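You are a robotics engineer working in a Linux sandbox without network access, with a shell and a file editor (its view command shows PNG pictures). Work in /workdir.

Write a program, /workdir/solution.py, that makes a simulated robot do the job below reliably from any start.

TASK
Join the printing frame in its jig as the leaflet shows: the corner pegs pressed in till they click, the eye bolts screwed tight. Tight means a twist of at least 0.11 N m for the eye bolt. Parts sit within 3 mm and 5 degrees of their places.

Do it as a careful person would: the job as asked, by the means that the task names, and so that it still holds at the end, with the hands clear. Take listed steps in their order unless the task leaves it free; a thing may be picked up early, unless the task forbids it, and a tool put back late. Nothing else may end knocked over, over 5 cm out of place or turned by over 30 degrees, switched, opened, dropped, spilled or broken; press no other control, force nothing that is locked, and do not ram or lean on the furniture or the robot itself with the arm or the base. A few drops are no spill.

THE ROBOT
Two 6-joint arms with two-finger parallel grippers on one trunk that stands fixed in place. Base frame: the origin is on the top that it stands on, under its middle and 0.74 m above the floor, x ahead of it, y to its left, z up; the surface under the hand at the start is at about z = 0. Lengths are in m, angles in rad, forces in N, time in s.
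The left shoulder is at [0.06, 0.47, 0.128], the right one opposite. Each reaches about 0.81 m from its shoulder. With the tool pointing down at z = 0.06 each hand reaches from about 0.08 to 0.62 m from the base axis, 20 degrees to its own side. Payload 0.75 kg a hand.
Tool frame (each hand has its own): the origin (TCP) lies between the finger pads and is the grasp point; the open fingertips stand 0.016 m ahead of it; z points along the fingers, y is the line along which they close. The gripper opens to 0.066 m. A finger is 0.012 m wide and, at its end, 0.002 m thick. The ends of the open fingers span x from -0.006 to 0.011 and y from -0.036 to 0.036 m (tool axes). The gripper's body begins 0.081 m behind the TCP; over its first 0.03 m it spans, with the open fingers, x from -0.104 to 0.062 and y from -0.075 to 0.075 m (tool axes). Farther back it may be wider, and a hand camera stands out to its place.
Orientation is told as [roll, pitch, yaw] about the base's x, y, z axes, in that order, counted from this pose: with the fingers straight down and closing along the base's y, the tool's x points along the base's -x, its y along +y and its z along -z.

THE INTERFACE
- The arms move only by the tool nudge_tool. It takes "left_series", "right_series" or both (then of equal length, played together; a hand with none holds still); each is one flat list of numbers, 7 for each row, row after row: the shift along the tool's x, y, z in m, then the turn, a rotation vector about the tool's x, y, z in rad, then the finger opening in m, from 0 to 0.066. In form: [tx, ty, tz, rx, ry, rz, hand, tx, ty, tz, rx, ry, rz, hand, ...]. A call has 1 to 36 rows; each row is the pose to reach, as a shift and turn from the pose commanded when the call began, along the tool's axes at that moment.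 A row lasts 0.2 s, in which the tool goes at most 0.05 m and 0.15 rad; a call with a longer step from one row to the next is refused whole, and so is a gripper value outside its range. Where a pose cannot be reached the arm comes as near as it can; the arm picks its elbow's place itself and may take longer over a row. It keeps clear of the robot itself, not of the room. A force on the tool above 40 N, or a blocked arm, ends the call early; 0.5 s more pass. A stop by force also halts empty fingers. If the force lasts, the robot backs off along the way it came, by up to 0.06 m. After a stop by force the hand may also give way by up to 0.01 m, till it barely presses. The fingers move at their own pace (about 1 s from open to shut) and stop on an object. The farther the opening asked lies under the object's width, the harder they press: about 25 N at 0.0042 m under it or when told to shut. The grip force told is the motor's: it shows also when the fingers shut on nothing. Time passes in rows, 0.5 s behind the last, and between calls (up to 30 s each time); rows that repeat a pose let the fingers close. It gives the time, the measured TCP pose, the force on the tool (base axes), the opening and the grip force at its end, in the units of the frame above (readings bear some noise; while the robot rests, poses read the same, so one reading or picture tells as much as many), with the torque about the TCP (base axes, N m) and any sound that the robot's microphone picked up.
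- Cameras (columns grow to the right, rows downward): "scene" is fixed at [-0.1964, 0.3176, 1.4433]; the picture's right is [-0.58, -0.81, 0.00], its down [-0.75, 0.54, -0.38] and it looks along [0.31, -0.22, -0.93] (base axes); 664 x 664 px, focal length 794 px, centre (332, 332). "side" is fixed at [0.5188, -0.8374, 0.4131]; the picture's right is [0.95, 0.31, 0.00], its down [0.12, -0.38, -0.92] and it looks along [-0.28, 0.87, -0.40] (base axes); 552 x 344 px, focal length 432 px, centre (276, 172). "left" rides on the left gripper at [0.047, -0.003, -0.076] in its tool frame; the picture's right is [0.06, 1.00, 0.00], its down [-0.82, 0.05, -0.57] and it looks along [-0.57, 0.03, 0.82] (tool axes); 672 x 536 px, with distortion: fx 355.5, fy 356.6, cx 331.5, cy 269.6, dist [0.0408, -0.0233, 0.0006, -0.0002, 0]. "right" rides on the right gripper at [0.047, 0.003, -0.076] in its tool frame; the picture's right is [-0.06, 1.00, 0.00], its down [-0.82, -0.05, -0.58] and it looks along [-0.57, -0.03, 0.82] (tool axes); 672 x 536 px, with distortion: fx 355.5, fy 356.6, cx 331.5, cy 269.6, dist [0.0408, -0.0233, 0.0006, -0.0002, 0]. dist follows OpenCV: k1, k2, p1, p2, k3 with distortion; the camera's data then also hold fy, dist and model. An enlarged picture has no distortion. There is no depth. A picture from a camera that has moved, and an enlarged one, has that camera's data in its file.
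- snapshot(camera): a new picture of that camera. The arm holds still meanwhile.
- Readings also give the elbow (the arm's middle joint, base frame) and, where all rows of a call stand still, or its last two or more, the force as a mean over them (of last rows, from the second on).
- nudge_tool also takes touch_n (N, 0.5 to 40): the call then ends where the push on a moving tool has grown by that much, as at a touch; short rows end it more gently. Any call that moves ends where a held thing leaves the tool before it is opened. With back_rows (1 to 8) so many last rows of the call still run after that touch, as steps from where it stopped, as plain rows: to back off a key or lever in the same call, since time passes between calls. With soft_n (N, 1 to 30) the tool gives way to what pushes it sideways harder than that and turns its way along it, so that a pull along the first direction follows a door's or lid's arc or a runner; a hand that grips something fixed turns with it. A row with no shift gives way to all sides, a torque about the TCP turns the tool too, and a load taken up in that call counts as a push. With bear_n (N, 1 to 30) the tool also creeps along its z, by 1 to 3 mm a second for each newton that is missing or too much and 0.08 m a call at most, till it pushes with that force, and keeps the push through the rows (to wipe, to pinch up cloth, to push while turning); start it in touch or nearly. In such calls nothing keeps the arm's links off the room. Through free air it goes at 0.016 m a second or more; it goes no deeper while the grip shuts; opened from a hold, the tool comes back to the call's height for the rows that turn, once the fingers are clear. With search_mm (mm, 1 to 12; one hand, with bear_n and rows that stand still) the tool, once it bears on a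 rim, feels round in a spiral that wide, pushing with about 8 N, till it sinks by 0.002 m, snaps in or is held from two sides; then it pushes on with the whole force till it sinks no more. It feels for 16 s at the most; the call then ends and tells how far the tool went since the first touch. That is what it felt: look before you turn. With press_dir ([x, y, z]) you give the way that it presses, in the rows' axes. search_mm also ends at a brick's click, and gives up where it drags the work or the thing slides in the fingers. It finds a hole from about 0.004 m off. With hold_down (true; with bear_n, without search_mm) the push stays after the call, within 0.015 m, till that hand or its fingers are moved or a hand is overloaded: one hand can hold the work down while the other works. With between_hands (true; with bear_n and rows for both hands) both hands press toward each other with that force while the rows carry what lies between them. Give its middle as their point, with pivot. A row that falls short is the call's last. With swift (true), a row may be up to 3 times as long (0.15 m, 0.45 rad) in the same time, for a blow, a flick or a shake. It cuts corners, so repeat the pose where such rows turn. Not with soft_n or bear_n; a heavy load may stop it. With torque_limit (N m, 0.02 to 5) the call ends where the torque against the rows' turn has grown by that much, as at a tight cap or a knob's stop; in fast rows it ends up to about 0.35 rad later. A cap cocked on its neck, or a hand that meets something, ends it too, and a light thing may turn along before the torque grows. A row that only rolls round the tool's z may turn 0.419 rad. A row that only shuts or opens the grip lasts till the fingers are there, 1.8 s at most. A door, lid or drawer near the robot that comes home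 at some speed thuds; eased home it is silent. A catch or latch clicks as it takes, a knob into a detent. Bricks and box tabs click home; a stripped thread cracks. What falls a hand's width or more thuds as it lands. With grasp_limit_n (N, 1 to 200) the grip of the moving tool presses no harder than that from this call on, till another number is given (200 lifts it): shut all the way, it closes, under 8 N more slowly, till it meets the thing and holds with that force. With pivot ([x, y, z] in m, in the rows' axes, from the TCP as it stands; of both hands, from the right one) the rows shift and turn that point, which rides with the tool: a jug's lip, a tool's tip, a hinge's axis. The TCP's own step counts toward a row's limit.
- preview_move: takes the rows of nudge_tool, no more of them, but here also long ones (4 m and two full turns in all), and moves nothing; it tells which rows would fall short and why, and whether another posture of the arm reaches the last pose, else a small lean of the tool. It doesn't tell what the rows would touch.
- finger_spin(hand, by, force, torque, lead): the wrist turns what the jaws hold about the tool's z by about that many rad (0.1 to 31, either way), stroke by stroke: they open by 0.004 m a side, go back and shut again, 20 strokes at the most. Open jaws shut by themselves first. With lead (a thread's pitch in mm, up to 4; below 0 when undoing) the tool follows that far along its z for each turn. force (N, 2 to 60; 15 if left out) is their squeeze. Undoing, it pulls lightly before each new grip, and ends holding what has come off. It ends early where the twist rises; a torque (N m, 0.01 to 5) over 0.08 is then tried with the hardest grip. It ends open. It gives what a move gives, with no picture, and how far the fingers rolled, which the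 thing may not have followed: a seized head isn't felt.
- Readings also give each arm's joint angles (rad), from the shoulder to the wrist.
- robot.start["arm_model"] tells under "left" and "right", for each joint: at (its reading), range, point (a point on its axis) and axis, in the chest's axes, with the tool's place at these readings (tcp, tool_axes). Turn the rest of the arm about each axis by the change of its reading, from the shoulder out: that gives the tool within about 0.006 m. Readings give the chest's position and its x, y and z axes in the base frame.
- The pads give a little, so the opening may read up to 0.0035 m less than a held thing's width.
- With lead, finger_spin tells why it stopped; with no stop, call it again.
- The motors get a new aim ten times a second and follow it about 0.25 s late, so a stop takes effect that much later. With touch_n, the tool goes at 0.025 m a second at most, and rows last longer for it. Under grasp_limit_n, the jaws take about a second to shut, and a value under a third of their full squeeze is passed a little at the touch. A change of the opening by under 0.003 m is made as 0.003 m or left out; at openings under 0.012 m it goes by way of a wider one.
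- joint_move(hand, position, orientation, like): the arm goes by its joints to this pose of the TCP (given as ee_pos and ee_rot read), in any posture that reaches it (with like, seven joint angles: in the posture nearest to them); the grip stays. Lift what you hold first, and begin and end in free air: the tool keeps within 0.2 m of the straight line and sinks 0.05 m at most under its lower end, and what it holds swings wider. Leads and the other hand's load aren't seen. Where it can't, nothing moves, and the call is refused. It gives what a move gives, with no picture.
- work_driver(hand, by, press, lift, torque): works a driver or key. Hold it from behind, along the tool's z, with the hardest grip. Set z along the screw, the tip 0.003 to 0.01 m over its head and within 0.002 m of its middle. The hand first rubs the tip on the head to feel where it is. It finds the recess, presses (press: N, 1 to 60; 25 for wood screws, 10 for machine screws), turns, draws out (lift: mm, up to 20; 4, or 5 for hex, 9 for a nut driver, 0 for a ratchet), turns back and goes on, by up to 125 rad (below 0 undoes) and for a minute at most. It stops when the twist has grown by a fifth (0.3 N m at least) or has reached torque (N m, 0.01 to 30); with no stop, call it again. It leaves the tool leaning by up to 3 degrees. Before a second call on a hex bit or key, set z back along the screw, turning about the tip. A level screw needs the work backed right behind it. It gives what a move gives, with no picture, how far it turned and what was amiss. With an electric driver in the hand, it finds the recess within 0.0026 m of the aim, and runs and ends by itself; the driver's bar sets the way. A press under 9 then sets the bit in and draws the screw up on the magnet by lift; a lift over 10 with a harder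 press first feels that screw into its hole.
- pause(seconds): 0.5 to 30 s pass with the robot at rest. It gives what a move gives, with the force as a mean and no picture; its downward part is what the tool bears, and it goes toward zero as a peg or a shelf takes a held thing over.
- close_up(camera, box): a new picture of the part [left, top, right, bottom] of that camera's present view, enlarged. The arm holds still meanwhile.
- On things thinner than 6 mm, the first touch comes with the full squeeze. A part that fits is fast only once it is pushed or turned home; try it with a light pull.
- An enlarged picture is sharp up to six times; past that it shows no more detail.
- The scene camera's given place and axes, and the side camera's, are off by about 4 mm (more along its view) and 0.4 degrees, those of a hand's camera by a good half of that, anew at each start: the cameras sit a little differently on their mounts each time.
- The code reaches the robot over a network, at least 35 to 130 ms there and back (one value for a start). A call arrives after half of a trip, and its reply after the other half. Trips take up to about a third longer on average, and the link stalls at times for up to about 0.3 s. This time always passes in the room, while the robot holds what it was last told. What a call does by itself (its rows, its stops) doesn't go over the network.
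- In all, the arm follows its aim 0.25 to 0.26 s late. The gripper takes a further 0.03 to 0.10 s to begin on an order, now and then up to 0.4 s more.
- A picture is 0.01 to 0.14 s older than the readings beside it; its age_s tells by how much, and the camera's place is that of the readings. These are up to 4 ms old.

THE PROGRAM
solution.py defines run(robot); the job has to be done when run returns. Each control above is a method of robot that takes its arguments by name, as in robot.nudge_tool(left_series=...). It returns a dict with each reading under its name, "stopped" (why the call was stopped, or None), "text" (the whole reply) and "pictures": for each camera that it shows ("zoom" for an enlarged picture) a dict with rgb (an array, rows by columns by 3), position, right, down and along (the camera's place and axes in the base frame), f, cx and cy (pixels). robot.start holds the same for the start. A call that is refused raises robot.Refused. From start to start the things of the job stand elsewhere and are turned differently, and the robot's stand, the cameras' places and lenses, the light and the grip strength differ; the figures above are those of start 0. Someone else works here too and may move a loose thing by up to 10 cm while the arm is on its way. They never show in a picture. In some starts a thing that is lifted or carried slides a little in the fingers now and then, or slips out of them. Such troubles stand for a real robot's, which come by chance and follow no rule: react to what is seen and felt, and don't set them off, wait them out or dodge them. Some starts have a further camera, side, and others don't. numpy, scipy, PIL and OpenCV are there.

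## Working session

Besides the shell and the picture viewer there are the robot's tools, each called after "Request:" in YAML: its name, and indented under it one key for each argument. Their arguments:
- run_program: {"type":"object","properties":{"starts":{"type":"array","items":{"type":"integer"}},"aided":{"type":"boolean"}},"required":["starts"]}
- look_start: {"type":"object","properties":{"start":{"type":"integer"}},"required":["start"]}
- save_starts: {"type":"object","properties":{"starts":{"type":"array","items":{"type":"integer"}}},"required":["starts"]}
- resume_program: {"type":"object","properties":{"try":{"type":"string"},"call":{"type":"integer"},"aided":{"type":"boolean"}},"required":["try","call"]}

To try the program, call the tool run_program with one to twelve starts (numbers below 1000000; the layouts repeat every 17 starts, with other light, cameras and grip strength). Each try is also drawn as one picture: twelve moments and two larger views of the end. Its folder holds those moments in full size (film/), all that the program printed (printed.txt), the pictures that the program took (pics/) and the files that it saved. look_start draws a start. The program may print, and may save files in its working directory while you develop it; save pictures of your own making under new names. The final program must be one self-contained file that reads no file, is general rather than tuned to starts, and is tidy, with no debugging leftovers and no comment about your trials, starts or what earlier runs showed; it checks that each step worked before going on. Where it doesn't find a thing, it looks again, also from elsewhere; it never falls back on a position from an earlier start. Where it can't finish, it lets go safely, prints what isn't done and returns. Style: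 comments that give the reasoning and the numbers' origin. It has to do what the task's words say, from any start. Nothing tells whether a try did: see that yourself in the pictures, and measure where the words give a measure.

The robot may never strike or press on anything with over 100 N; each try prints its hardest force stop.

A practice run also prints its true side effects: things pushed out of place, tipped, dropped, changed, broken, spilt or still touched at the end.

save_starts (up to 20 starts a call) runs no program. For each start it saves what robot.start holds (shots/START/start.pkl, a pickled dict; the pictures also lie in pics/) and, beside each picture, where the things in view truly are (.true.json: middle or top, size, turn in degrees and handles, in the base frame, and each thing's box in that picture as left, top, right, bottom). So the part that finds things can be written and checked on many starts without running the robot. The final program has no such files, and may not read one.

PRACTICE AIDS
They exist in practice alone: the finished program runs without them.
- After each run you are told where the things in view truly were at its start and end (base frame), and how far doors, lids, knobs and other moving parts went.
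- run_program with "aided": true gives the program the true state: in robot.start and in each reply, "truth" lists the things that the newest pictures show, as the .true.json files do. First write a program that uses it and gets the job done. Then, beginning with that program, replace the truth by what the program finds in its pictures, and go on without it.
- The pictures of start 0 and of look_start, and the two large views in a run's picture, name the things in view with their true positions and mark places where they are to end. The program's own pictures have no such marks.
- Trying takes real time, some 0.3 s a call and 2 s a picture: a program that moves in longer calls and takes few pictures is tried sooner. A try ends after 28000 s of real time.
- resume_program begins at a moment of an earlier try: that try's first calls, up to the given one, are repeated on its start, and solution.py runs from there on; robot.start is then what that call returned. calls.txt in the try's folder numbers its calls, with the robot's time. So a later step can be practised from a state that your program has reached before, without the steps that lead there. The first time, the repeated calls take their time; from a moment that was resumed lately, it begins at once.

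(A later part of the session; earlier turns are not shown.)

```bash
cd /workdir/dev && cat parts/h_arm.py parts/i_look.py
```

```text
# ---------------------------------------------------------------- moving an arm

OPEN = 0.066
FOLDED = np.array([0, -0.25, 1.85, 0, 1.55, 0])  # the hand 0.28 m out and 0.2 m up, pointing down


class TrueChain:
    """The arm as it really stands in the room: the nominal chain with 18 small errors.

    These are six joint offsets, the stretch of two links, the shift and tilt of its base and of
    its fingertips. SPREAD is how large each may be; together they leave some 0.2 mm unexplained.
    """
    SPREAD = np.array([15, 7, 5, 45, 35, 45, 4, 4, 10, 10, 1.5, 5, 7, 1.2, 0.3, 1.2, 3, 3]) / 1000

    def __init__(self, chain, errors):
        self.errors, self.chain = errors, copy.copy(chain)
        self.chain.upper, self.chain.fore = chain.upper * (1 + errors[6]), chain.fore * (1 + errors[7])
        self.base = nudged(shift(chain.shoulder), np.r_[errors[8:13], 0]) @ shift(-chain.shoulder)
        self.tip = nudged(TIP, np.r_[errors[13:], 0])

    def hand(self, q):
        return self.base @ self.chain.tool(q + self.errors[:6]) @ self.tip

    def solve(self, T, near=np.zeros(6)):
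        q = self.chain.solve(inv(self.base) @ T @ inv(self.tip))
        return None if q is None else near + wrap(q - self.errors[:6] - near)


@functools.lru_cache
def hand_balls(opening):
    """Points on the fingers and balls round the gripper, its two cameras and the wrist."""
    fingers = [(x * (0.005 + 0.36 * d), way * (opening / 2 + y), -d, 0)
               for d in (0, 0.006, 0.012, 0.019, 0.027, 0.04, 0.06) for y in (0.1 * d, 0.002 + 0.45 * d)
               for x in (-1, 0, 1) for way in (1, -1)]
    body = [(0, y, -0.112, 0.03) for y in (-0.055, 0, 0.055)]
    body += [(0.045, 0, -0.108, 0.022), (-0.05, 0, -0.13, 0.03), (-0.09, 0, -0.132, 0.031),
             (0, 0, -0.16, 0.045), (0, 0, -0.215, 0.045)]
    return np.array(fingers + body)


def moved_balls(T, balls):
    return np.c_[carry(T, balls[:, :3]), balls[:, 3]]


class Arm:
    """Joint angles q are as read; poses are the fingertips' true ones in the room."""

    def __init__(self, robot, side):
        start = robot.start
        self.robot, self.side, self.room = robot, side, None
        self.chain = Chain(start["arm_model"][side], np.array(start["chest position"]))
        self.true = TrueChain(self.chain, 0 * TrueChain.SPREAD)
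        self.doubt = np.diag(TrueChain.SPREAD ** 2)
        self.inward = -np.sign(self.chain.shoulder[1])
        self.note(start)
        self.aim, self.trim, self.opening = self.q, np.zeros((2, 6)), OPEN
        self.width_bias = self.read("width") - OPEN
        self.held, self.in_hand = None, np.eye(4)
        view = View.of(start["pictures"][side])
        view.T = self.told_mount = inv(self.chain.tool(self.q)) @ view.T
        # The camera sits some millimetres off its told place; the fingers in its picture show where.
        fingers = fit_edges(Fingers(OPEN), TIP, [view], [0.003] * 3 + [0.004] * 3,
                            (0.01, 0.006, 0.003, 0.0015, 0.001, 0.0006))[0]
        self.mount = inv(fingers) @ view.T

    # ---- readings

    def note(self, reply):
        self.reply = reply
        T = pose(Rotation.from_euler("xyz", self.read("ee_rot")).as_matrix() @ DOWN, self.read("ee_pos"))
        coarse = self.chain.joints(self.read("joint angles"))
        fine = self.chain.solve(T, coarse)  # the pose is read more finely than the angles
        self.q = coarse if fine is None or np.abs(fine - coarse).max() > 0.2 else fine
        return reply

    def read(self, name):
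        return np.array(self.reply[f"{self.side}_{name}"])

    @property
    def hand(self):
        return self.true.hand(self.q)

    @property
    def width(self):
        return max(0.0, float(self.read("width") - self.width_bias))

    def balls(self, q, opening=None):
        """Balls that cover the hand and the arm."""
        _, joints, _ = self.chain.frames(q)
        links = np.vstack([np.linspace(joints[1], joints[2], 5)[2:], np.linspace(joints[2], joints[3], 6)])
        return np.vstack([moved_balls(self.true.hand(q), hand_balls(round(max(self.opening, self.width) if opening is None else opening, 3))),
                          np.c_[carry(self.true.base, links), np.full(len(links), 0.045)]])

    # ---- looking

    def look(self):
        """A picture from this hand. The ground in it shows where the hand truly is."""
        view = View.of(self.robot.snapshot(camera=self.side)["pictures"][self.side])
        q = self.chain.solve(view.T @ inv(self.told_mount), self.q)
        self.q = self.q if q is None else q
        view.T = self.hand @ self.mount
        view.hide([carry(self.hand, b) for b in Fingers(self.width).bodies()], 2)
        held = [carry(self.hand @ self.in_hand, self.held.shape.corners)] if self.held else []
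        # The errors drift a little with posture and load.
        self.doubt += np.diag(np.minimum(TrueChain.SPREAD / 50, 0.0004) ** 2)
        J = self.sensitivity()
        slack = 3 * np.sqrt(np.diag(J @ self.doubt @ J.T) @ (1, 1, 1, 0.02, 0.02, 0.02))
        for reach in (np.clip(slack, 0.005, 0.04), 0.02):
            bare = view.without(self.room.bodies() + held, 5)
            information = self.room.ground.locate(bare, reach)
            if information is not None:
                self.learn(bare.T, inv(information) + np.diag(np.repeat([0.0001, 0.0007], 3) ** 2))
                break
        view.T = self.hand @ self.mount
        return view

    def sensitivity(self):
        """How the camera's pose changes with each of the arm's errors."""
        chains = [TrueChain(self.chain, self.true.errors + step) for step in np.eye(len(self.doubt)) * 1e-5]
        return np.array([gap(self.hand @ self.mount, c.hand(self.q) @ self.mount) for c in chains]).T / 1e-5

    def learn(self, camera, noise):
        """Correct the arm's errors by one sighting of its camera (an iterated Kalman step)."""
        before = self.true.errors
        for _ in range(3):
            J = self.sensitivity()
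            gain = self.doubt @ J.T @ inv(J @ self.doubt @ J.T + noise)
            miss = gap(self.hand @ self.mount, camera) + J @ (self.true.errors - before)
            self.true = TrueChain(self.chain, before + gain @ miss)
        self.doubt -= gain @ J @ self.doubt

    # ---- moving

    def lead(self, q, way):
        """How far the aims must lie beyond q: by the sag under gravity and, for a joint that is to
        move (way 1 or -1), by its friction's dead band. Both were read off slow moves to and fro;
        the trim learns what differs on the day."""
        _, joints, _ = self.chain.frames(q)
        out, fore = norm((joints[3] - joints[1])[:2]), norm((joints[3] - joints[2])[:2])
        sag = np.array([0, -0.037 * out, -0.035 * fore, 0, 0, 0])
        band = np.array([0.0022, 0.005 + 0.017 * out, 0.0065, 0.0025, 0.0025, 0.002])
        return sag + self.trim[0] + way * (band + self.trim[1])

    def send(self, aims, **options):
        """Send rows; they count from the pose last commanded, which is self.aim's."""
        origin, series = inv(self.chain.tool(self.aim)), []
        for aim in aims:
            step = origin @ self.chain.tool(aim)
            series += [*step[:3, 3], *rotvec(step), self.opening]
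        self.note(self.robot.nudge_tool(**{f"{self.side}_series": [float(x) for x in series]}, **options))
        self.aim = aims[-1]
        if self.reply["stopped"] or "bear_n" in options:  # then the robot has moved its own aim
            self.aim = self.q + self.lead(self.q, 0)
        return self.reply

    def reach(self, T):
        q = self.true.solve(T, self.q)
        if q is None or self.chain.margin(q) < 0.02:
            raise Setback(f"the {self.side} arm can't reach there")
        return q

    def follow(self, path):
        """Go through joint angles in free air. Rows end a millimetre or two off their aim."""
        aims = [q + self.lead(q, 0) for q in path]
        for k in range(0, len(aims), 36):
            if self.send(aims[k:k + 36])["stopped"]:
                raise Setback(f"the {self.side} arm was stopped: {self.reply['stopped']}")

    def step(self, T, free=True):
        """A short move by the joints, which repeats to 0.25 mm. A joint that is nearly right is
        aimed at the middle of its dead band, where it rests. Misses in free air teach the trim."""
        goal = self.reach(T)
        way = np.sign(goal - self.q) * (np.abs(goal - self.q) > (0.0008, 0.0012, 0.0015, 0.002, 0.002, 0.002))
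        aim = goal + self.lead(goal, way)
        tool = self.chain.tool(aim)
        try:
            self.note(self.robot.joint_move(
                hand=self.side, position=tool[:3, 3].tolist(),
                orientation=Rotation.from_matrix(tool[:3, :3] @ DOWN).as_euler("xyz").tolist(),
                like=np.insert(aim * self.chain.sign, 2, 0).tolist()))
        except self.robot.Refused as refusal:
            raise Setback(f"the {self.side} arm refuses a move: {refusal}") from None
        self.aim = aim
        if free:
            self.trim += np.clip(goal - self.q, -0.008, 0.008) * np.array([0.3 * way ** 2, 0.07 * way])

    def settle(self, T, within=0.0004):
        """Step to T until the readings agree. Sideways errors count most."""
        for _ in range(7):
            self.step(T)
            if norm(gap(self.hand, T) * (1, 1, 0.4, 0.02, 0.02, 0.08)) < within:
                break

    def grip(self, opening, **options):
        self.opening = float(np.clip(opening, 0, OPEN))
        self.send([self.aim] * 2, **options)
        return self.width

    def sweep(self, goal, lift=0.0, pull=0.0):
        """Joint angles on the way to goal, eased, and raised and drawn in along the middle."""
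        t = np.linspace(0, 1, 41)[:, None]
        bulge = lift * np.array([0, -1, 0, 0, 1, 0]) + pull * np.array([0, -1, 1.1, 0, -0.1, 0])
        path = self.q + (goal - self.q) * t * t * (3 - 2 * t) + bulge * (1 - (2 * t - 1) ** 4)
        tools = [self.chain.tool(q) for q in path]
        steps = np.array([gap(a, b) for a, b in zip(tools, tools[1:])])
        # At the fastest, a row goes 0.036 m or 0.11 rad, well within the limits.
        rows = np.r_[0, np.cumsum(np.max([norm(steps[:, :3], axis=1) / 0.036, norm(steps[:, 3:], axis=1) / 0.11,
                                          np.abs(np.diff(path, axis=0)).max(1) / 0.15], 0))]
        pace = np.convolve(np.ones(int(rows[-1]) + 1), np.ones(4))
        at = np.cumsum(pace) / pace.sum() * rows[-1]
        return np.array([np.interp(at, rows, column) for column in path.T]).T

    def sweep_balls(self, path):
        """For each point of the path, the balls of the arm and of what it holds."""
        load = self.held.shape.balls if self.held else np.zeros((0, 4))
        return np.array([np.vstack([self.balls(q), moved_balls(self.true.hand(q) @ self.in_hand, load)])
                         for q in path])

    def route(self, goal):
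        """The lowest path to those joint angles that keeps 15 mm from everything, less near its
        ends; failing that, one that keeps 5 mm."""
        ways = sorted(itertools.product((0.02, 0.06, 0.12, 0.2, 0.35), (0, 0.15, -0.15, 0.35, -0.35, 0.6)),
                      key=lambda way: 4 * way[0] + abs(way[1]))
        tight = min(0, self.room.clearance(self.sweep_balls([self.q])[0]) - 0.001)
        for margin, (lift, pull) in itertools.product((0.015, 0.005), ways):
            path = np.vstack([self.q, self.sweep(goal, lift, pull)])
            balls = self.sweep_balls([path[-1], *path, *(path[1:] + path[:-1]) / 2])
            ahead, behind = (norm(balls[..., :3] - end[:, :3], axis=-1) for end in balls[:2])
            balls[..., 3] += np.minimum(margin, np.minimum(ahead / 8, tight + behind / 8))
            if self.chain.margin(path) > 0.02 and self.room.clearance(balls.reshape(-1, 4)) > 0:
                return path[1:]
        raise Setback(f"the {self.side} arm finds no clear way")

    def travel(self, T):
        goal = self.true.solve(T)
        if goal is None:
            raise Setback(f"the {self.side} arm can't reach there")
        self.follow(self.route(goal))
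        self.step(T)

    def ease(self, T):
        """How much leeway the joints have at the pose T; below 0 it can't be used.

        A straight elbow (0.2 rad) and a straight wrist can't be steered finely.
        """
        q = self.true.solve(T)
        return -1.0 if q is None else min(self.chain.margin(q) - 0.08, q[2] - 0.45, q[4] - 0.3)

    def fold(self, waist=0.0):
        """Draw the hand up and in, then swing it; at 0 it is out of the other arm's reach."""
        for angle in (self.q[0], waist):
            if np.abs(self.q - np.r_[angle, FOLDED[1:]]).max() > 0.1:
                self.follow(self.sweep(np.r_[angle, FOLDED[1:]], 0.05 * (angle != waist)))

    def lower(self, T, pace=0.003):
        """Go straight down to T in steps, or until something holds the hand up; a step then
        presses with 10 to 20 N. Gives how far above T the hand has stayed."""
        height = self.hand[2, 3] - T[2, 3]
        for aimed in np.linspace(height, 0, 2 + int(max(height, 0) / pace))[1:]:
            self.step(shift(Z * aimed) @ T, free=False)
            height = self.hand[2, 3] - T[2, 3]
            if (height - aimed) / 0.002 + self.read("force")[2] / 6 > 2:
                break
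        return height

    def bear(self, force, **options):
        down = -Z @ self.chain.tool(self.aim)[:3, :3]
        return self.send([self.aim] * 3, bear_n=force, press_dir=down.tolist(), **options)

    def rise(self, by):
        self.step(shift(Z * by) @ self.hand, free=False)


# ---------------------------------------------------------------- looking about

def upright(spot, yaw, tilt=0.0, lean=0.0):
    """A hand's pose. At yaw 0 its camera is toward the robot; tilt lowers the camera's side."""
    return pose(turn(Z * yaw) @ DOWN @ turn(-Y * tilt) @ turn(X * lean), spot)


class Lookout:
    """Keeps track of the things, with the scene camera and both hands."""

    def __init__(self, robot):
        self.robot, self.whole = robot, View.of(robot.start["pictures"]["scene"])
        self.arms = [Arm(robot, side) for side in ("left", "right")]
        self.room = Room([arm.chain.shoulder for arm in self.arms])
        for arm in self.arms:
            arm.room = self.room
            arm.rise(0)  # from here on its aim is known

    def use(self, arm):
        """Only one arm is over the work at a time."""
        for other in self.arms:
            if other is not arm:
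                other.fold()

    def scene(self, box, margin):
        """A part of the scene camera's view, enlarged, with the arms and that margin blanked out."""
        view = View.of(self.robot.close_up(camera="scene", box=box.tolist())["pictures"]["zoom"])
        view.T[:3, 3] = self.whole.eye
        for arm in self.arms:
            balls = arm.balls(arm.q)
            view.hide([ball[:3] + circle(10) * (1.1 * ball[3] + margin) for ball in balls if ball[3]])
            view.hide([carry(arm.hand, body) for body in Fingers(arm.width).bodies()],
                      int(margin * view.scale(arm.hand[:3, 3])))
        return view

    def views(self, arm, thing):
        """The thing as the hand's camera and the scene camera see it; each mends the other's
        poor sense of depth. A box of 112 pixels is enlarged six times."""
        size = self.whole.hidden.shape[::-1]
        half = max(56, (thing.shape.radius + 0.02) * self.whole.scale(thing.middle))
        centre = np.clip(self.whole.project(thing.middle), half, np.subtract(size, half))
        return [self.room.sight(view, thing)
                for view in (arm.look(), self.scene(np.r_[centre - half, centre + half], 0.0015))]

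    def survey(self):
        """A plan of the whole bench at 0.6 mm a pixel, from nine enlarged pictures.

        Meanwhile the arms swing back behind the bench's edge, inward since a wall may be near.
        """
        for arm in self.arms:
            arm.fold(2.7 * arm.inward)
            arm.follow(arm.sweep(np.array([2.7 * arm.inward, 0.2, 1.3, 0, 1.6, 0])))
        plan = plan_view(self.whole.eye, (-0.06, -0.8), (0.8, 0.86), 0.0006)
        size = np.tile(self.whole.hidden.shape[::-1], 2)
        for corner in itertools.product((0, 0.328, 0.655), repeat=2):
            paste(plan, self.scene(np.r_[corner, np.add(corner, 0.345)] * size, 0.022))
        for arm in self.arms:
            arm.fold()
        return plan

    def calibrate(self, arm):
        """A few looks at the ground with the wrist set differently tell an arm's errors apart."""
        self.use(arm)
        waist = heading(self.room.jig.middle - arm.chain.shoulder)
        for out, swing_by, yaw, tilt in ((0.36, 0, 0, 0), (0.3, 0.3, 1.4, -0.5), (0.45, 0.2, -0.6, 0.3)):
            angle = waist + swing_by * arm.inward
            spot = arm.chain.shoulder * (1, 1, 0) + turn(Z * angle) @ (out, 0, 0.1)
            arm.travel(upright(spot, angle + yaw * arm.inward, tilt))
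            arm.look()
```

```bash
cd /workdir/dev && cat parts/j_plan.py parts/k_handle.py
```

```text
# ---------------------------------------------------------------- planning a move

HOVER = 0.045  # the hand stops this far above a thing or a place, to look
Hold = collections.namedtuple("Hold", "cost arm grasp width opening goal release")


def above(T, height=HOVER):
    return shift(Z * height) @ T


def tilt_of(T):
    return between(T[:3, 2], -Z)


class Planner:
    """Chooses the arm, the grasp and, where no one grasp serves at both ends, a stopover.

    A grasp is the hand's pose in the thing's axes. The wrist can't lie flat on the bench, so a
    peg or bolt is stood up by taking it with the hand tilted one way and tilting it the other.
    """

    def __init__(self, room, arms, thing):
        self.room, self.arms, self.thing, self.shape = room, arms, thing, thing.shape

    def grasps(self, T):
        """(cost, grasp, width) for the thing resting at T."""
        if self.thing.kind not in SMALL:
            for along, yaw, tilt in itertools.product((0, 0.02, -0.02, 0.04, -0.04), (0, np.pi),
                                                      (0, 0.25, -0.25, 0.5, -0.5)):
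                yield 12 * abs(along), upright((along, 0, 0.009), yaw, tilt), WIDTH
            return
        floor = carry(T, self.shape.corners)[:, 2].min()
        turns = rad(range(0, 360, 30 if abs(T[2, 2]) > 0.9 else 180))
        for (along, askew, width, cost), yaw, tilt in itertools.product(self.shape.SITES, turns, self.shape.TILTS):
            H = upright(carry(T, Z * along), heading(T[:3, 2]) + askew + yaw, tilt)
            # The fingertips pass its axis as far as their lower corner allows, or just barely.
            depth = (H[2, 3] - floor - 0.0018 - 0.005 * abs(np.sin(tilt))) / np.cos(tilt)
            yield cost, inv(T) @ H @ shift(Z * min(depth, 0.002 if askew > 1 else 0.005)), width
            if depth > 0.003 and abs(tilt) < 0.4:
                yield cost + 1, inv(T) @ H @ shift(Z * 0.001), width

    def strain(self, arm, H):
        """How awkward a pose of the hand is; infinite where it can't be had."""
        ease = min(arm.ease(H), arm.ease(above(H))) if tilt_of(H) < 1.08 else -1
        return np.inf if ease < 0 else tilt_of(H) ** 2 + 1.5 * max(0, 0.3 - ease)

    def opening(self, hold, T, gaps):
        """The widest opening that has room at T, of those that leave these gaps a side; or None."""
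        for opening in hold.width + 2 * np.array(gaps):
            low, high = (hold.arm.balls(hold.arm.true.solve(at @ hold.grasp), opening) for at in (T, above(T)))
            if self.room.clearance(np.vstack([low, high + (0, 0, 0, 0.004)]), [self.thing]) > 0.001:
                return opening

    def takes(self, T, choices):
        """Those of the holds in choices that can take the thing at T, with their openings."""
        for hold in choices:
            cost = hold.cost + self.strain(hold.arm, T @ hold.grasp)
            opening = cost < np.inf and self.opening(hold, T, (0.007, 0.004, 0.002))
            if opening:
                yield hold._replace(cost=cost + 0.002 / (opening - hold.width), opening=opening)

    def leaves(self, goals, choices):
        """Those that can leave it at one of the goals, each with the goal that suits it best."""
        for hold in choices:
            costs = [self.strain(hold.arm, goal @ hold.grasp) for goal in goals]
            for k in np.argsort(costs)[:np.isfinite(costs).sum()]:
                release = self.opening(hold, goals[k], (0.005, 0.003))
                if release:
                    yield hold._replace(cost=hold.cost + costs[k], goal=goals[k], release=release)
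                    break

    def holds(self, T, arms):
        return [Hold(cost, arm, grasp, width, 0, None, 0)
                for cost, grasp, width in self.grasps(T) for arm in arms]

    def direct(self, goals, arms):
        """The best hold that takes the thing to one of the goals with one of these arms, or None."""
        holds = self.takes(self.thing.T, self.holds(self.thing.T, arms))
        return min(self.leaves(goals, holds), key=lambda hold: hold.cost, default=None)

    def vacant(self, T):
        """Whether the thing would lie flat at T, and apart from the others."""
        balls = moved_balls(T, self.shape.balls)
        outside = self.room.ground.board_distance(balls[:, :3])
        # Only a bar may stop over on the jig, in the lane between the long bars' places.
        lane = np.abs(carry(inv(self.room.jig.T), balls[:, :3])[:, 1]).max() < 0.04
        if outside.min() < 0.015 and not (lane and outside.max() < 0.01 and self.thing.kind not in SMALL):
            return False
        return self.room.clearance(balls, [self.thing, self.room.jig], floor=-1) > 0.015

    def stopover(self, firsts, resting, goals=None, arms=()):
        """The best of the holds in firsts that lays the thing down, turned like resting, on a
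        spot from which one of the arms could take it on to one of the goals; or None."""
        level = self.shape.at_rest()
        legs = [(list(firsts), resting)]
        if goals is not None:
            legs.append((list(self.leaves(goals, self.holds(level, arms))), level))
        grid = ground_grid((0.07, self.room.low[1] + 0.1), (0.5, self.room.high[1] - 0.1), 0.02)
        spots = np.array([flat(x, y, self.room.ground.height((x, y, 0)), 0) for x, y, _ in grid.reshape(-1, 3)])
        spots = np.concatenate([spots @ flat(0, 0, 0, yaw) for yaw in rad(range(0, 360, 15))])
        # A quick first ranking: the wrist is at ease 0.25 to 0.53 m from the shoulder.
        rank = 0.3 * norm(spots[:, :3, 3] - self.thing.middle, axis=1)
        for holds, T in legs:
            costs = [np.full(len(spots), np.inf)]
            for hold in holds:
                wrist = (spots @ (T @ hold.grasp @ (0, 0, -0.22, 1)))[:, :3] - hold.arm.chain.shoulder
                excess = np.maximum(np.abs(norm(wrist, axis=1) - 0.39) - 0.14, 0)
                costs.append(np.where(excess < 0.06, hold.cost + tilt_of(T @ hold.grasp) ** 2 + 8 * excess, np.inf))
            rank += np.min(costs, 0)
        found = []
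        for spot in spots[np.argsort(rank)[:np.isfinite(rank).sum()]]:
            if self.vacant(spot @ level):
                onward = [min((h.cost for h in self.takes(spot @ T, holds)), default=np.inf) for holds, T in legs[1:]]
                if sum(onward) < np.inf:
                    best = sorted(self.leaves([spot @ resting], legs[0][0]), key=lambda hold: hold.cost)[:1]
                    found += [hold._replace(cost=hold.cost + sum(onward)) for hold in best]
            if len(found) == 4:
                break
        return min(found, key=lambda hold: hold.cost, default=None)

    def resting(self, T):
        """The pose T brought to the origin and down to the ground, heading along x."""
        if self.thing.kind != "bolt":
            return self.shape.at_rest()
        T = pose(turn(-Z * heading(T[:3, 2])) @ T[:3, :3]) @ shift(-Z * self.shape.HEAD)
        return above(T, -carry(T, self.shape.corners)[:, 2].min())

    def by_stopover(self, goals, arms):
        T = self.thing.T
        return self.stopover(self.takes(T, self.holds(T, self.arms)), self.resting(T), goals, arms)


# ---------------------------------------------------------------- handling a thing

# How far a held thing may have slid along, and turned about, the hand's axes.
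GRIPPED = np.array([0.003, 0.0007, 0.003, 0.02, 0.1, 0.02])


class Handler(Lookout):
    def examine(self, arm, thing):
        """Look at a thing that rests, and correct its pose."""
        views, shape = self.views(arm, thing), thing.shape
        slack = LEVEL + (thing.kind in SMALL) * np.array([0, 0, 0.001, 0.07, 0.07, 0.1])
        T, merit, _ = shape.fit(thing.T, views, slack)
        if merit < 0.9 and thing.kind in SMALL:
            T, merit = shape.find(views, carry(thing.T, Z * shape.HEAD), True)
        if merit < 0.8:
            raise Setback(f"a {thing.kind} isn't where it was")
        if norm(carry(T, shape.middle) - thing.middle) < 0.003 and thing.views and thing.kind in SMALL:
            T = shape.fit(T, thing.views + views, slack)[0]
        thing.T = T

    def take(self, thing, plan):
        """Pick the thing up by the hold that plan() chooses, and lift it."""
        for _ in range(3):
            hold, before = plan(), thing.T
            if hold is None:
                raise Setback(f"there is no way to move a {thing.kind}")
            arm = hold.arm
            self.use(arm)
            arm.opening = hold.opening
            arm.travel(above(thing.T @ hold.grasp))
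            self.examine(arm, thing)
            if thing.kind == "peg":  # its roll means nothing, so the grasp keeps the old one
                thing.T = pose(swing(before[:3, 2], thing.T[:3, 2]) @ before[:3, :3], thing.T[:3, 3])
            if np.abs(gap(before @ hold.grasp, thing.T @ hold.grasp) / np.repeat([0.003, 0.15], 3)).max() < 1:
                break
        else:
            raise Setback(f"a {thing.kind} won't lie still")
        H = thing.T @ hold.grasp
        if thing.kind in SMALL:  # keep the planned tilt, which has room
            H[:3, :3] = turn(Z * gap(before, thing.T)[5]) @ (before @ hold.grasp)[:3, :3]
        arm.step(above(H, 0.025))
        arm.settle(above(H, 0.019), 0.001)
        if arm.lower(above(H, 0.003), 0.006) > 0.004:
            raise Setback(f"something is in the way beside a {thing.kind}")
        arm.settle(H)
        width = arm.grip(0)
        if abs(width - hold.width) > 0.0035:
            arm.grip(hold.opening)
            raise Setback(f"the fingers missed a {thing.kind}")
        arm.held, arm.in_hand = thing, inv(arm.hand) @ thing.T
        arm.in_hand[1, 3] -= (arm.in_hand @ hold.grasp)[1, 3]  # the fingers centre it
        self.room.things.remove(thing)
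        thing.views = []
        arm.rise(0.012)
        arm.step(above(H))
        return hold

    def check_hold(self, arm):
        """See how the held thing sits now: it may have slid down or tipped between the fingers."""
        thing, shape = arm.held, arm.held.shape
        if arm.width < 0.002:
            raise Setback(f"a {thing.kind} has slipped out")
        thing.T = arm.hand @ arm.in_hand
        views = self.views(arm, thing)
        H, fits = arm.hand, []
        axes, lever = H[:3, :3].T, thing.middle - H[:3, 3]
        basis = np.block([[axes, 0 * axes], [np.cross(axes, lever), axes]]).T * GRIPPED
        for tip, drop in itertools.product((0, 0.07, -0.07, 0.15, -0.15, 0.25, -0.25), (0, 0.004, 0.008)):
            start = above(H, -drop) @ pose(turn(Y * tip * (1 + (thing.kind in SMALL)))) @ arm.in_hand
            fits.append(shape.fit(start, views, basis))
            if fits[0][1] > (0.95 if thing.kind in SMALL else 1.4):
                break
        thing.T, thing.merit, _ = shape.fit(max(fits, key=lambda fit: fit[1])[0], views, basis)
        arm.in_hand = inv(H) @ thing.T

    def bring(self, hold):
        """Carry the held thing over its goal, the right way up even if it has tipped in the hand."""
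        arm = hold.arm
        for _ in range(3):
            arm.travel(above(hold.goal @ hold.grasp))
            self.check_hold(arm)
            hold = hold._replace(grasp=inv(arm.in_hand))
            if between(arm.held.T[:3, 2], hold.goal[:3, 2]) < 0.08:
                return
            if not list(Planner(self.room, self.arms, arm.held).leaves([hold.goal], [hold])):
                break
        raise Setback(f"a {arm.held.kind} has tipped in the fingers")

    def insert(self, arm, goal, depth):
        """Lower a held peg or bolt by depth into its hole; on the rim, feel round for it."""
        for _ in range(3):
            H = goal @ inv(arm.in_hand)
            if norm(gap(arm.hand, H)[3:]) > 0.15:
                break
            arm.step(above(H, depth + 0.007))
            arm.settle(above(H, depth + 0.003), 0.0006)
            if arm.lower(H) > depth - 0.004:
                arm.bear(6, search_mm=4)
            if arm.hand[2, 3] - H[2, 3] < depth - 0.004:
                return
            arm.step(above(H, depth + 0.008), free=False)
            self.check_hold(arm)
        raise Setback(f"a {arm.held.kind} won't go into its hole")

    def seat_bar(self, arm, goal):
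        """Lower a bar between the jig's stops, which leave it a millimetre all round.

        Where one end catches, the bar tips in the fingers; it is then eased toward its low end,
        and the caught end is tried to either side. Pressed down, it comes level by itself.
        """
        R, place = (goal @ inv(arm.in_hand))[:3, :3], goal

        def hand_at(T):
            return pose(T[:3, :3] @ goal[:3, :3].T @ R, (T @ inv(arm.in_hand))[:3, 3])

        arm.step(above(hand_at(goal), STOP - BOARD + 0.008))
        arm.settle(above(hand_at(goal), STOP - BOARD + 0.003), 0.0006)
        for aside in np.array([0, 1, -1, 2, -2, 0, 1, -1, 3, -3, 0]) * 0.0008:
            left = arm.lower(above(hand_at(place), -0.001))
            self.check_hold(arm)
            slope = arm.held.T[2, 0]
            if arm.held.T[2, 3] - goal[2, 3] < 0.003 and abs(slope) < 0.025:
                return
            high = np.sign(slope) * (abs(slope) > 0.025)  # which end is up
            place = goal @ flat(-0.0012 * high, aside / (1 + abs(high)), 0, high * aside / 0.18)
            arm.step(above(hand_at(place), left + 0.003), free=False)
        raise Setback(f"a {arm.held.kind} won't go into the jig")

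    def let_go(self, arm, opening):
        thing, arm.held = arm.held, None
        thing.T = arm.hand @ arm.in_hand
        self.room.things.append(thing)
        arm.grip(opening)
        H = arm.hand
        for height in (0.008, 0.02, HOVER):
            arm.step(above(H, height), free=False)

    def lay_down(self, hold):
        arm, thing = hold.arm, hold.arm.held
        H = hold.goal @ hold.grasp
        arm.travel(above(H))
        arm.step(above(H, 0.02))
        arm.lower(H, 0.004)
        self.let_go(arm, hold.release)
        thing.T = hold.goal
        self.examine(arm, thing)

    def fetch(self, thing, goals, arms):
        """Bring the thing over one of the goals, by way of stopovers if need be."""
        planner = Planner(self.room, self.arms, thing)
        for _ in range(4):
            hold = self.take(thing, lambda: planner.direct(goals, arms) or planner.by_stopover(goals, arms))
            if any(hold.goal is goal for goal in goals):
                self.bring(hold)
                return hold
            self.lay_down(hold)
        raise Setback(f"a {thing.kind} can't be brought to its place")
```

```bash
cd /workdir/dev && cat parts/l_job.py x_job.py spy.py build.py ed.py vs.py vt.py lg
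```

```text
# ---------------------------------------------------------------- the job

def standing(point):
    return [flat(*point, yaw) for yaw in rad(range(0, 360, 15))]


class Job(Handler):
    def prepare(self):
        plan = self.survey()
        self.room.chart(plan)
        self.whole.T[:3, 3] = plan.eye
        doubtful = self.room.spot(plan)
        self.room.finish_chart(doubtful)
        self.room.adopt(doubtful)
        for arm in self.arms:
            self.calibrate(arm)

    def loose(self, kind, point):
        things = [thing for thing in self.room.of_kind(kind) if not thing.mounted]
        if not things:
            raise Setback(f"a {kind} is missing")
        return min(things, key=lambda thing: norm(thing.middle - point))

    def clear_jig(self):
        for thing in self.room.of_kind(*SMALL):
            if not thing.mounted and self.room.ground.board_distance(thing.middle) < 0:
                planner = Planner(self.room, self.arms, thing)
                holder = self.room.of_kind("bolt holder")[0]
                goals = standing(carry(holder.T, holder.shape.holes[0, :3]) - 0.009 * Z)
                self.lay_down(self.take(thing, lambda: planner.by_stopover(goals, self.arms)))

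    def lay_bar(self, kind, T):
        thing = self.loose(kind, T[:3, 3])
        hold = self.fetch(thing, [T, T @ flat(0, 0, 0, np.pi)], self.arms)
        self.seat_bar(hold.arm, hold.goal)
        self.let_go(hold.arm, hold.release)
        thing.T = hold.goal
        self.examine(hold.arm, thing)
        thing.mounted = True

    def set_peg(self, hole):
        thing = self.loose("peg", hole)
        hold = self.fetch(thing, standing(hole - 0.01 * Z), self.arms)
        self.insert(hold.arm, hold.goal, 0.01)
        self.let_go(hold.arm, hold.release)
        thing.T, thing.mounted = hold.goal, True
        self.press(thing, hole)

    def press(self, thing, hole):
        planner = Planner(self.room, self.arms, thing)
        top = hole + 0.012 * Z
        poses = [(arm, upright(top, yaw, tilt)) for arm in self.arms for yaw in rad(range(0, 360, 30))
                 for tilt in (0, 0.15, 0.3)]
        arm, H = min(poses, key=lambda entry: planner.strain(*entry))
        self.use(arm)
        arm.opening = 0
        arm.travel(above(H))
        arm.look()
        arm.settle(above(H, 0.02), 0.001)
        for height in np.arange(0.015, -0.015, -0.002):
            arm.step(above(H, height), free=False)
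            if "snap" in arm.reply["text"] or arm.read("force")[2] > 32:
                break
        arm.step(above(H, 0.01), free=False)
        arm.step(above(H))
        thing.T = shift(hole - 0.022 * Z)
        arm.look()

    def set_bolt(self, hole):
        thing = self.loose("bolt", hole)
        top = upright(hole + 0.03 * Z, 0)
        arm = max(self.arms, key=lambda arm: arm.ease(top))
        holder = self.room.of_kind("bolt holder" if arm.side == "left" else "peg holder")[0]
        goals = [T for spot in holder.shape.holes for T in standing(carry(holder.T, spot[:3]) - 0.012 * Z)]
        hold = self.fetch(thing, goals, [arm])
        self.insert(arm, hold.goal, 0.012)
        self.let_go(arm, hold.release)
        thing.T = above(hold.goal, -0.0015)

        def over(T, roll):
            poses = [upright(carry(T, Z * (thing.shape.HEAD - 0.003)), heading(T[:3, 0]) + half) @ shift(X * TIP[0, 3])
                     for half in (0, np.pi)]
            return min(poses, key=lambda H: abs(arm.true.solve(H)[5] - roll))

        arm.opening = 0.02
        arm.travel(above(over(thing.T, 0)))
        try:
            self.examine(arm, thing)
        except Setback:
            pass
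        H = over(thing.T, 0)
        arm.settle(above(H, 0.022), 0.001)
        arm.lower(H, 0.006)
        arm.settle(H)
        arm.grip(0)
        arm.held, arm.in_hand = thing, inv(arm.hand) @ thing.T
        self.room.things.remove(thing)
        for height in (0.005, 0.01, 0.016, HOVER):
            arm.step(above(H, height), free=False)
        H = upright(hole + (thing.shape.HEAD - 0.003) * Z, 0)
        H = H @ pose(turn(Z * (-2.75 - arm.true.solve(H)[5]))) @ shift(X * TIP[0, 3])
        arm.travel(above(H, 0.025))
        self.check_hold(arm)
        H = shift(hole - (H @ arm.in_hand)[:3, 3]) @ H
        arm.step(above(H, 0.007))
        arm.settle(above(H, 0.003))
        self.check_hold(arm)
        if arm.lower(above(H, -0.012), 0.002) > 0.0105:
            arm.bear(5, search_mm=3)
        self.check_hold(arm)
        self.screw(arm, thing, hole)

    def screw(self, arm, thing, hole):
        import spy
        axis = arm.hand @ shift(-X * TIP[0, 3])
        spot = axis[:3, 3].copy()
        zero = arm.true.solve(upright(spot, 0) @ shift(X * TIP[0, 3]))[5]

        def at(roll, z):
            return upright(spot * (1, 1, 0) + Z * z, 0) @ pose(turn(Z * (roll - zero))) @ shift(X * TIP[0, 3])

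        def say(tag):
            spy.log('  ', tag, 'roll %.2f' % arm.q[5], ((arm.hand @ shift(-X * TIP[0, 3]))[:3, 3] - hole) * 1e3, 'F', arm.read('force'), 'M', arm.read('wrist_torque') * 100, 'w %.1f' % (arm.width * 1e3))

        for stroke in range(30):
            z = arm.hand[2, 3]
            for roll in np.linspace(arm.q[5], 2.75, 1 + int(round((2.75 - arm.q[5]) / 1.5)))[1:]:
                path = [arm.true.solve(at(r, z - 0.0015), np.r_[arm.q[:5], r]) for r in np.linspace(arm.q[5], roll, 9)[1:]]
                arm.send([q + arm.lead(q, np.array([0, 1, 1, 0, 0, 1])) for q in path], torque_limit=0.1)
                say('turn')
                z = arm.hand[2, 3]
                if arm.reply["stopped"]:
                    break
            if arm.reply["stopped"]:
                r = arm.q[5]
                for k in range(1, 14):
                    arm.step(at(min(2.9, r + 0.02 * k), z), free=False)
                    say('tight')
                    if abs(arm.read('wrist_torque')[2]) > 0.25:
                        break
                if abs(arm.read('wrist_torque')[2]) > 0.15:
                    break
            if stroke == 0:
                self.check_hold(arm)
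                arm.rise(0.003)
                say('pull')
            r = arm.q[5]
            arm.grip(0.04)
            if r > 0.3:
                arm.follow([arm.true.solve(at(x, z), np.r_[arm.q[:5], x]) for x in np.linspace(r, r - np.pi, 23)[1:]])
                r -= np.pi
            arm.settle(at(r, z), 0.001)
            arm.grip(0)
            say('grip')
        self.let_go(arm, 0.03)
        thing.T, thing.mounted = flat(*hole - 0.0135 * Z, heading(arm.hand[:3, 0])), True
        try:
            self.examine(arm, thing)
        except Setback:
            pass

    def work(self):
        J = self.room.jig.T
        self.clear_jig()
        self.lay_bar("dark bar", J @ flat(0, 0.0753, BOARD, 0))
        self.lay_bar("pale bar", J @ flat(0, -0.0753, BOARD, 0))
        for x in (-0.1053, 0.1053):
            self.lay_bar("short bar", J @ flat(x, 0, BOARD, np.pi / 2))
        for bar in self.room.of_kind("short bar"):
            for hole in bar.shape.holes:
                self.set_peg(carry(bar.T, hole[:3]))
        dark = self.room.of_kind("dark bar")[0]
        for hole in dark.shape.holes[2:]:
            self.set_bolt(carry(dark.T, hole[:3]))


def run(robot):
    import sys,traceback;sys.path.insert(0,'/workdir/dev');import spy
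    st=spy.install(globals(),robot)
    try:
        job=Job(robot);job.prepare();job.work()
    except Exception as e:
        spy.log(traceback.format_exc());print('END',repr(e),st['calls'])
"""dev logging: spy.install(globals(), robot)"""
import sys,time,pickle,os,traceback
import numpy as np,cv2
np.set_printoptions(suppress=True,precision=1,linewidth=200)
F=None;N=[0]
def log(*a):
    print(*a,file=F,flush=True)
def install(G,robot,keep=True):
    global F
    F=open('log.txt','w');os.makedirs('v',exist_ok=True)
    globals().update({k:v for k,v in G.items() if not k.startswith('__') and k not in('run','log')})
    calls=[0];state={}
    for name in('nudge_tool','joint_move','snapshot','close_up','pause','finger_spin'):
        def w(f=getattr(robot,name),name=name):
            def g(**k):
                r=f(**k);calls[0]+=1
                if r.get('truth'): state['truth']=r['truth']
                t=[l for l in r['text'].split('\n') if not l.startswith(('left_','right_','clock','chest','left joints allow','right joints allow'))]
                t=' '.join(t)
                if name not in('snapshot','close_up') and (r['stopped'] or len(k)>1 and name!='joint_move' or any(x in t.lower() for x in('heard','sound','click','thud','crack','slid','slip'))): log('    TEXT#%d'%calls[0],t[:400])
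                return r
            return g
        try: setattr(robot,name,w())
        except Exception as e: log('nowrap',e)
    def wrap_(cls,name,after=None,before=None):
        if not hasattr(cls,name): return
        f=getattr(cls,name)
        def g(*a,**k):
            c=before(*a,**k) if before else None
            r=f(*a,**k)
            if after: after(r,c,*a,**k)
            return r
        setattr(cls,name,g)
    wrap_(Arm,'step',lambda r,c,s,T,free=True:log('      #%d step'%calls[0],s.side[0],'z%.1f'%(T[2,3]*1e3),gap(T,s.hand)*1e3,'F',s.read('force'),'w%.1f'%(s.width*1e3),'' if free else '*'))
    wrap_(Arm,'learn',before=lambda s,c,n:log('    innov',s.side,gap(s.hand@s.mount,c)*1e3))
    wrap_(Arm,'grip',lambda r,c,s,o,**k:log('    #%d grip %.1f -> %.1f'%(calls[0],o*1e3,r*1e3),s.read('gripper_force'),'moved',gap(c,s.hand)*1e3),lambda s,*a,**k:s.hand)
    wrap_(Arm,'lower',lambda r,c,s,*a,**k:log('    lower left %.1f'%(r*1e3)))
    wrap_(Arm,'travel',before=lambda s,T,*a,**k:log('    #%d travel'%calls[0],s.side,T[:3,3]*1e3,'tilt %.2f'%tilt_of(T)))
    wrap_(Lookout,'views',lambda r,c,*a,**k:state.update(views=r))
    def shot(tag,shape,T,T0,arm):
        vs=state['views'];N[0]+=1;im=np.vstack([overlay(v,shape,T,300,1.25) for v in vs])
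        cv2.putText(im,'%d %s'%(N[0],tag),(3,14),0,.45,(255,255,0));cv2.imwrite('v/%03d.jpg'%N[0],im[...,::-1])
        if keep: pickle.dump(dict(tag=tag,views=[(cv2.imencode('.png',v.rgb)[1],cv2.imencode('.png',v.hidden)[1],v.focal,v.centre,v.T) for v in vs],T=T,T0=T0,H=arm.hand,w=arm.width),open('v/%03d.pkl'%N[0],'wb'))
        return N[0]
    for c in(Shape,Peg,EyeBolt): wrap_(c,'fit',lambda r,c,*a,**k:state.update(merit=r[1:],n=state.get('n',0)+1))
    def examine(s,arm,t,*a,f=Handler.examine,**k):
        T0=t.T;state['n']=0
        try: return f(s,arm,t,*a,**k)
        finally: log('  examine',t.kind,gap(T0@shift(t.shape.middle),t.T@shift(t.shape.middle))*1e3,'merit %.2f %.2f'%state['merit'],'n',state['n'],'v',shot('ex '+t.kind,t.shape,t.T,T0,arm))
    Handler.examine=examine
    def pre(s,arm,*a): state['n']=0;return arm.in_hand
    wrap_(Handler,'check_hold',lambda r,g,s,arm,*a:log('  in hand',gap(np.eye(4),arm.in_hand@inv(g))*1e3,'merit %.2f %.2f'%state['merit'],'n',state['n'],'v',shot('in '+arm.held.kind,arm.held.shape,arm.hand@arm.in_hand,arm.hand@g,arm)),pre)
    JF=open('joints.txt','w')
    wrap_(Arm,'step',lambda r,c,s,T,free=True:print(int(s.side=='left'),int(free),*['%.5f'%x for x in np.r_[c,s.true.solve(T,s.q),s.aim,s.q,s.chain.joints(s.read('joint angles')),s.trim.ravel(),s.read('force'),s.read('wrist_torque')]],file=JF,flush=True),lambda s,*a,**k:np.r_[s.q,s.aim])
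    def truth(kind,p):
        n={'pale bar':'pale long bar','dark bar':'dark long bar','peg':'corner peg','bolt':'eye bolt'}.get(kind,kind)
        c=[t for t in state.get('truth',[]) if t['name']==n]
        if c: t=min(c,key=lambda t:norm(np.array(t['centre'])-p));return np.array(t['centre'])*1e3,(np.array(t['centre'])-p)*1e3,t.get('yaw'),t.get('tilt')
    wrap_(Handler,'take',lambda h,c,s,t,*a:log(' took',h.arm.side,h.width,'tilts %.2f %.2f'%(tilt_of(t.T@h.grasp),tilt_of(h.goal@h.grasp)),'to',h.goal[:3,3]*1e3),lambda s,t,*a:log(' #%d TAKE'%calls[0],t.kind,t.middle*1e3,'cpu %.0f'%time.process_time()))
    for n in('seat','seat_bar','let_go','lay_down','lay_bar','set_peg','press','recount','recover','set_bolt','screw'):
        wrap_(Job,n,before=lambda *a,n=n,**k:log(' #%d %s'%(calls[0],n.upper())))
    state['calls']=calls;state['truthof']=truth
    return state
def overlay(view,shape,T,size=400,pad=1.15,gamma=.7):
    m=carry(T,shape.middle);c=view.project(m);r=shape.radius*pad*view.scale(m)
    if r>330: r=336;c=np.array([336,268.])
    k=size/2/r
    M=np.array([[k,0,size/2-k*c[0]],[0,k,size/2-k*c[1]]])
    im=cv2.warpAffine(view.rgb,M,(size,size),flags=cv2.INTER_CUBIC);im=(255*(im/255.)**gamma).astype('u1')
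    hid=cv2.warpAffine(view.hidden,M,(size,size),flags=0)>0;im[hid,2]=np.minimum(im[hid,2].astype(int)+40,255)
    if isinstance(shape,EyeBolt): s=shape.skins[FINE];e=s[abs((unit(s[:,3:])*unit(carry(inv(T),view.eye)-s[:,:3])).sum(1))<.13][::3]
    else: e=shape.edges(carry(inv(T),view.eye))
    for u in np.clip((view.project(carry(T,e[:,:3]))-c)*k+size/2,-99,999): cv2.circle(im,(int(u[0]*16),int(u[1]*16)),14,(255,0,0),-1,cv2.LINE_AA,4)
    return im
import glob,sys
src=''.join(open(f).read() for f in sorted(glob.glob('/workdir/dev/parts/*.py')))
src=src.rstrip('\n')+'\n'
open('/workdir/dev/lib.py','w').write(src)
if len(sys.argv)>1:
    extra=open(sys.argv[1]).read() if sys.argv[1]!='final' else ''
    open('/workdir/solution.py','w').write(src+extra)
import glob,re
def rep(old,new,count=1):
    hits=[f for f in glob.glob('/workdir/dev/parts/*.py') if old in open(f).read()]
    assert len(hits)==1,(hits,old[:80])
    s=open(hits[0]).read();assert count==0 or s.count(old)==count,(s.count(old),old[:80])
    open(hits[0],'w').write(s.replace(old,new))
def redef(name,new,cls=None):
    """replace a def/class (top level, or a method of cls) by new text"""
    for f in glob.glob('/workdir/dev/parts/*.py'):
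        s=open(f).read();start=0
        if cls:
            m=re.search(r'^class %s\b'%cls,s,re.M)
            if not m: continue
            start=m.start()
        ind='    ' if cls else ''
        m=re.compile(r'^(%s@\w+\n)?%s(def|class) %s\b'%(ind,ind,name),re.M).search(s,start)
        if not m: continue
        e=re.compile(r'\n+(?=^ {0,%d}[^ \n])|\n*\Z'%len(ind),re.M).search(s,m.end())
        new=new.strip('\n')
        open(f,'w').write(s[:m.start()]+new+s[e.start():] if new else s[:m.start()]+s[e.end():]);return
    raise KeyError(name)
import sys,cv2,numpy as np,glob
ims=[]
for a in sys.argv[1:]:
    if 'start' in a: run=glob.glob('/workdir/runs/*'+a)[0];continue
    lo,hi=(a.split('-')*2)[:2] if '-' in a else (a,a)
    for k in range(int(lo),int(hi)+1):
        im=cv2.imread(run+'/v/%03d.jpg'%k)
        if im is not None: ims.append(im)
c=min(5,len(ims))
while len(ims)%c: ims.append(ims[0]*0)
cv2.imwrite('/tmp/a.png',np.vstack([np.hstack(ims[i:i+c]) for i in range(0,len(ims),c)]))
from lib import *
import lib,sys,glob,pickle,time,spy
spy.__dict__.update({k:v for k,v in lib.__dict__.items() if not k.startswith('__')})
from spy import overlay
np.set_printoptions(suppress=True,precision=2,linewidth=190)
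def loadv(f):
    d=pickle.load(open(f,'rb'));vs=[]
    for rgb,hid,fo,c,T in d['views']:
        v=View(cv2.imdecode(rgb,1),fo,c,T);v.hidden=cv2.imdecode(hid,0);vs.append(v)
    d['views']=vs;d['f']=f;return d
def allv(pat,tag):
    for f in sorted(glob.glob('/workdir/runs/%s/v/*.pkl'%pat)):
        if tag in pickle.load(open(f,'rb'))['tag']: yield loadv(f)
def sheet(ims,cols,out='/tmp/a.png'):
    ims=list(ims)
    while len(ims)%cols: ims.append(ims[0]*0)
    cv2.imwrite(out,np.vstack([np.hstack(ims[i:i+cols]) for i in range(0,len(ims),cols)])[...,::-1])
#!/bin/bash
grep -v -e ' step ' -e innov -e ' travel ' /workdir/runs/*$1/log.txt | sed 's/  */ /g' | cut -c1-${2:-200}
```

View /workdir/start0/pics/000_scene.png

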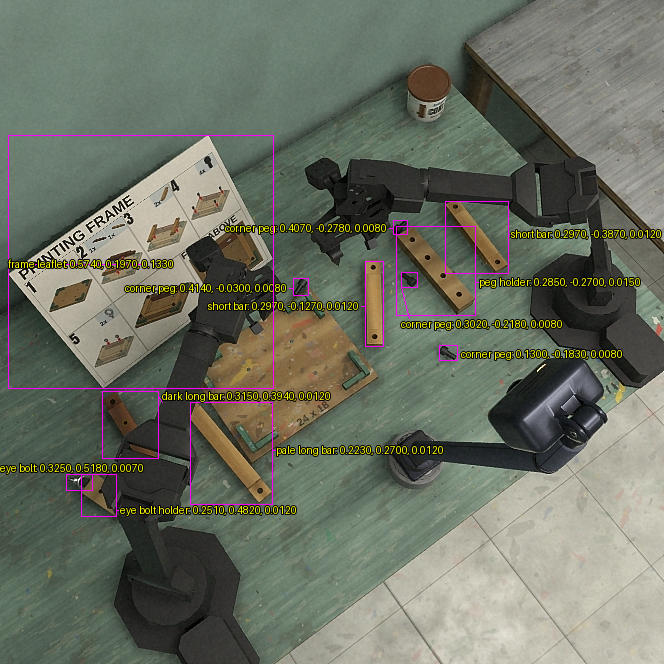

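```bash
cd /workdir && ls runs | tail -20; ls runs/022_start8; ./dev/lg 022_start8 160 | tail -70; df -h /workdir | tail -1
```

```text
010_start7
011_start10
011_start8
012_start10
012_start8
013_start10
014_start10
015_start10
016_start10
016_start8
017_start10
019_start7
019_start9
020_start7
020_start9
021_start9
022_start11
022_start7
022_start8
022_start9
calls.txt
film
film.png
joints.txt
log.txt
pics
printed.txt
solution.py
v
 examine peg [-0. -0. -0. -4.7 3.5 1.3] merit 1.17 1.00 n 2 v 23
 lower left 0.4
 #334 grip 0.0 -> 16.4 26.8 moved [-0.1 0.5 0.3 -2.9 -2.3 -1.9]
 took right 0.018 tilts 0.01 0.01 to [ 222.9 -337. 4.7]
 #336 LAY_DOWN
 lower left 0.2
 #345 LET_GO
 #346 grip 28.0 -> 28.4 0.0 moved [-0.6 -0.3 -2. -5.6 5.1 -0.1]
 examine peg [-1.8 0.3 -0.2 9.5 -2.6 1. ] merit 1.10 1.00 n 1 v 24
 #351 TAKE peg [ 225.4 -320.6 7.7] cpu 39
 examine peg [ 0.1 0.1 -0.6 -7.9 1.7 5.8] merit 1.18 1.00 n 1 v 25
 lower left -0.7
 #368 grip 0.0 -> 16.4 27.4 moved [-1.3 -0. -0.5 -1.6 4.6 -0.1]
 took right 0.018 tilts 0.66 0.72 to [259.2 99.5 26. ]
 in hand [ 1.4 -0. 1.4 7.9 9. -7.2] merit 1.25 0.74 n 2 v 26
 lower left 9.0
 TEXT#386 the right tool went since the first touch: [0.001, 0.0009, -0.0141] stopped in row 3 (right hand): it sank and bears again, or is held from two sides;
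 #386 LET_GO
 #387 grip 28.0 -> 28.4 0.2 moved [-0.1 -0.1 -0. -0.3 1.9 -0. ]
 #390 PRESS
 TEXT#408 heard: snap
 #411 SET_PEG
 #411 TAKE peg [ 405.1 -387.5 7.7] cpu 41
 examine peg [-0. -0.1 -0.1 4. -4.1 7. ] merit 1.15 1.00 n 2 v 27
 lower left -0.5
 #427 grip 0.0 -> 16.6 26.9 moved [-0.3 -0.1 -0.2 -0.4 3. -0.9]
 took right 0.018 tilts 0.66 0.73 to [ 408.4 -111.4 26. ]
 in hand [ 0.4 -0.1 1.5 -17.9 15.7 16.4] merit 1.25 0.71 n 2 v 28
 lower left 8.7
 TEXT#439 the right tool went since the first touch: [0.0013, -0.0034, -0.0119] stopped in row 3 (right hand): it sank and bears again, or is held from two side
 #439 LET_GO
 #440 grip 28.0 -> 28.4 0.1 moved [-0.1 0.1 -0. 1.1 1.6 0. ]
 #443 PRESS
 #465 SET_PEG
 #465 TAKE peg [ 420.8 -473. 7.8] cpu 44
 examine peg [ -0.1 0.1 0.1 -17.7 4. -16.5] merit 1.09 1.00 n 2 v 29
 lower left 0.4
 #477 grip 0.0 -> 16.4 26.9 moved [-0.1 -0.2 0. -2. -0.3 -2.5]
 took right 0.018 tilts 0.57 0.80 to [ 258.4 -110.9 26. ]
 in hand [ 1.1 -0.1 2.2 -4.5 19.3 4.7] merit 1.25 0.74 n 2 v 30
 lower left 9.1
 TEXT#491 the right tool went since the first touch: [0.0045, -0.0029, -0.012] stopped in row 3 (right hand): it sank and bears again, or is held from two sides
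 #491 LET_GO
 #492 grip 28.0 -> 28.4 0.1 moved [ 0. 0.1 0.1 -0. -0. 1. ]
 #495 PRESS
 #514 SET_BOLT
 #514 TAKE bolt [337.8 172. 6.9] cpu 47
 examine bolt [ -0.3 -0.1 -0.6 -28.8 -18.8 -6.4] merit 1.43 1.00 n 1 v 31
 lower left -0.0
 #530 grip 0.0 -> 27.6 26.9 moved [ 0.6 0.5 0.3 -6.4 5.6 4.4]
 took left 0.028 tilts 0.78 1.07 to [302.5 364.8 12. ]
 in hand [ 1.4 0.1 -0.3 39.1 148.6 35.6] merit 1.10 0.95 n 2 v 32
Traceback (most recent call last):
 File "solution.py", line 1914, in run
 job=Job(robot);job.prepare();job.work()
 ~~~~~~~~^^
 File "solution.py", line 1907, in work
 self.set_bolt(carry(dark.T, hole[:3]))
 ~~~~~~~~~~~~~^^^^^^^^^^^^^^^^^^^^^^^^^
 File "/workdir/dev/spy.py", line 30, in g
 r=f(*a,**k)
 File "solution.py", line 1808, in set_bolt
 hold = self.fetch(thing, goals, [arm])
 File "solution.py", line 1728, in fetch
 self.bring(hold)
 ~~~~~~~~~~^^^^^^
 File "solution.py", line 1661, in bring
 raise Setback(f"a {arm.held.kind} has tipped in the fingers")
<run_path>.Setback: a bolt has tipped in the fingers

/dev/vda        252G  3.1G   79G   4% /
```

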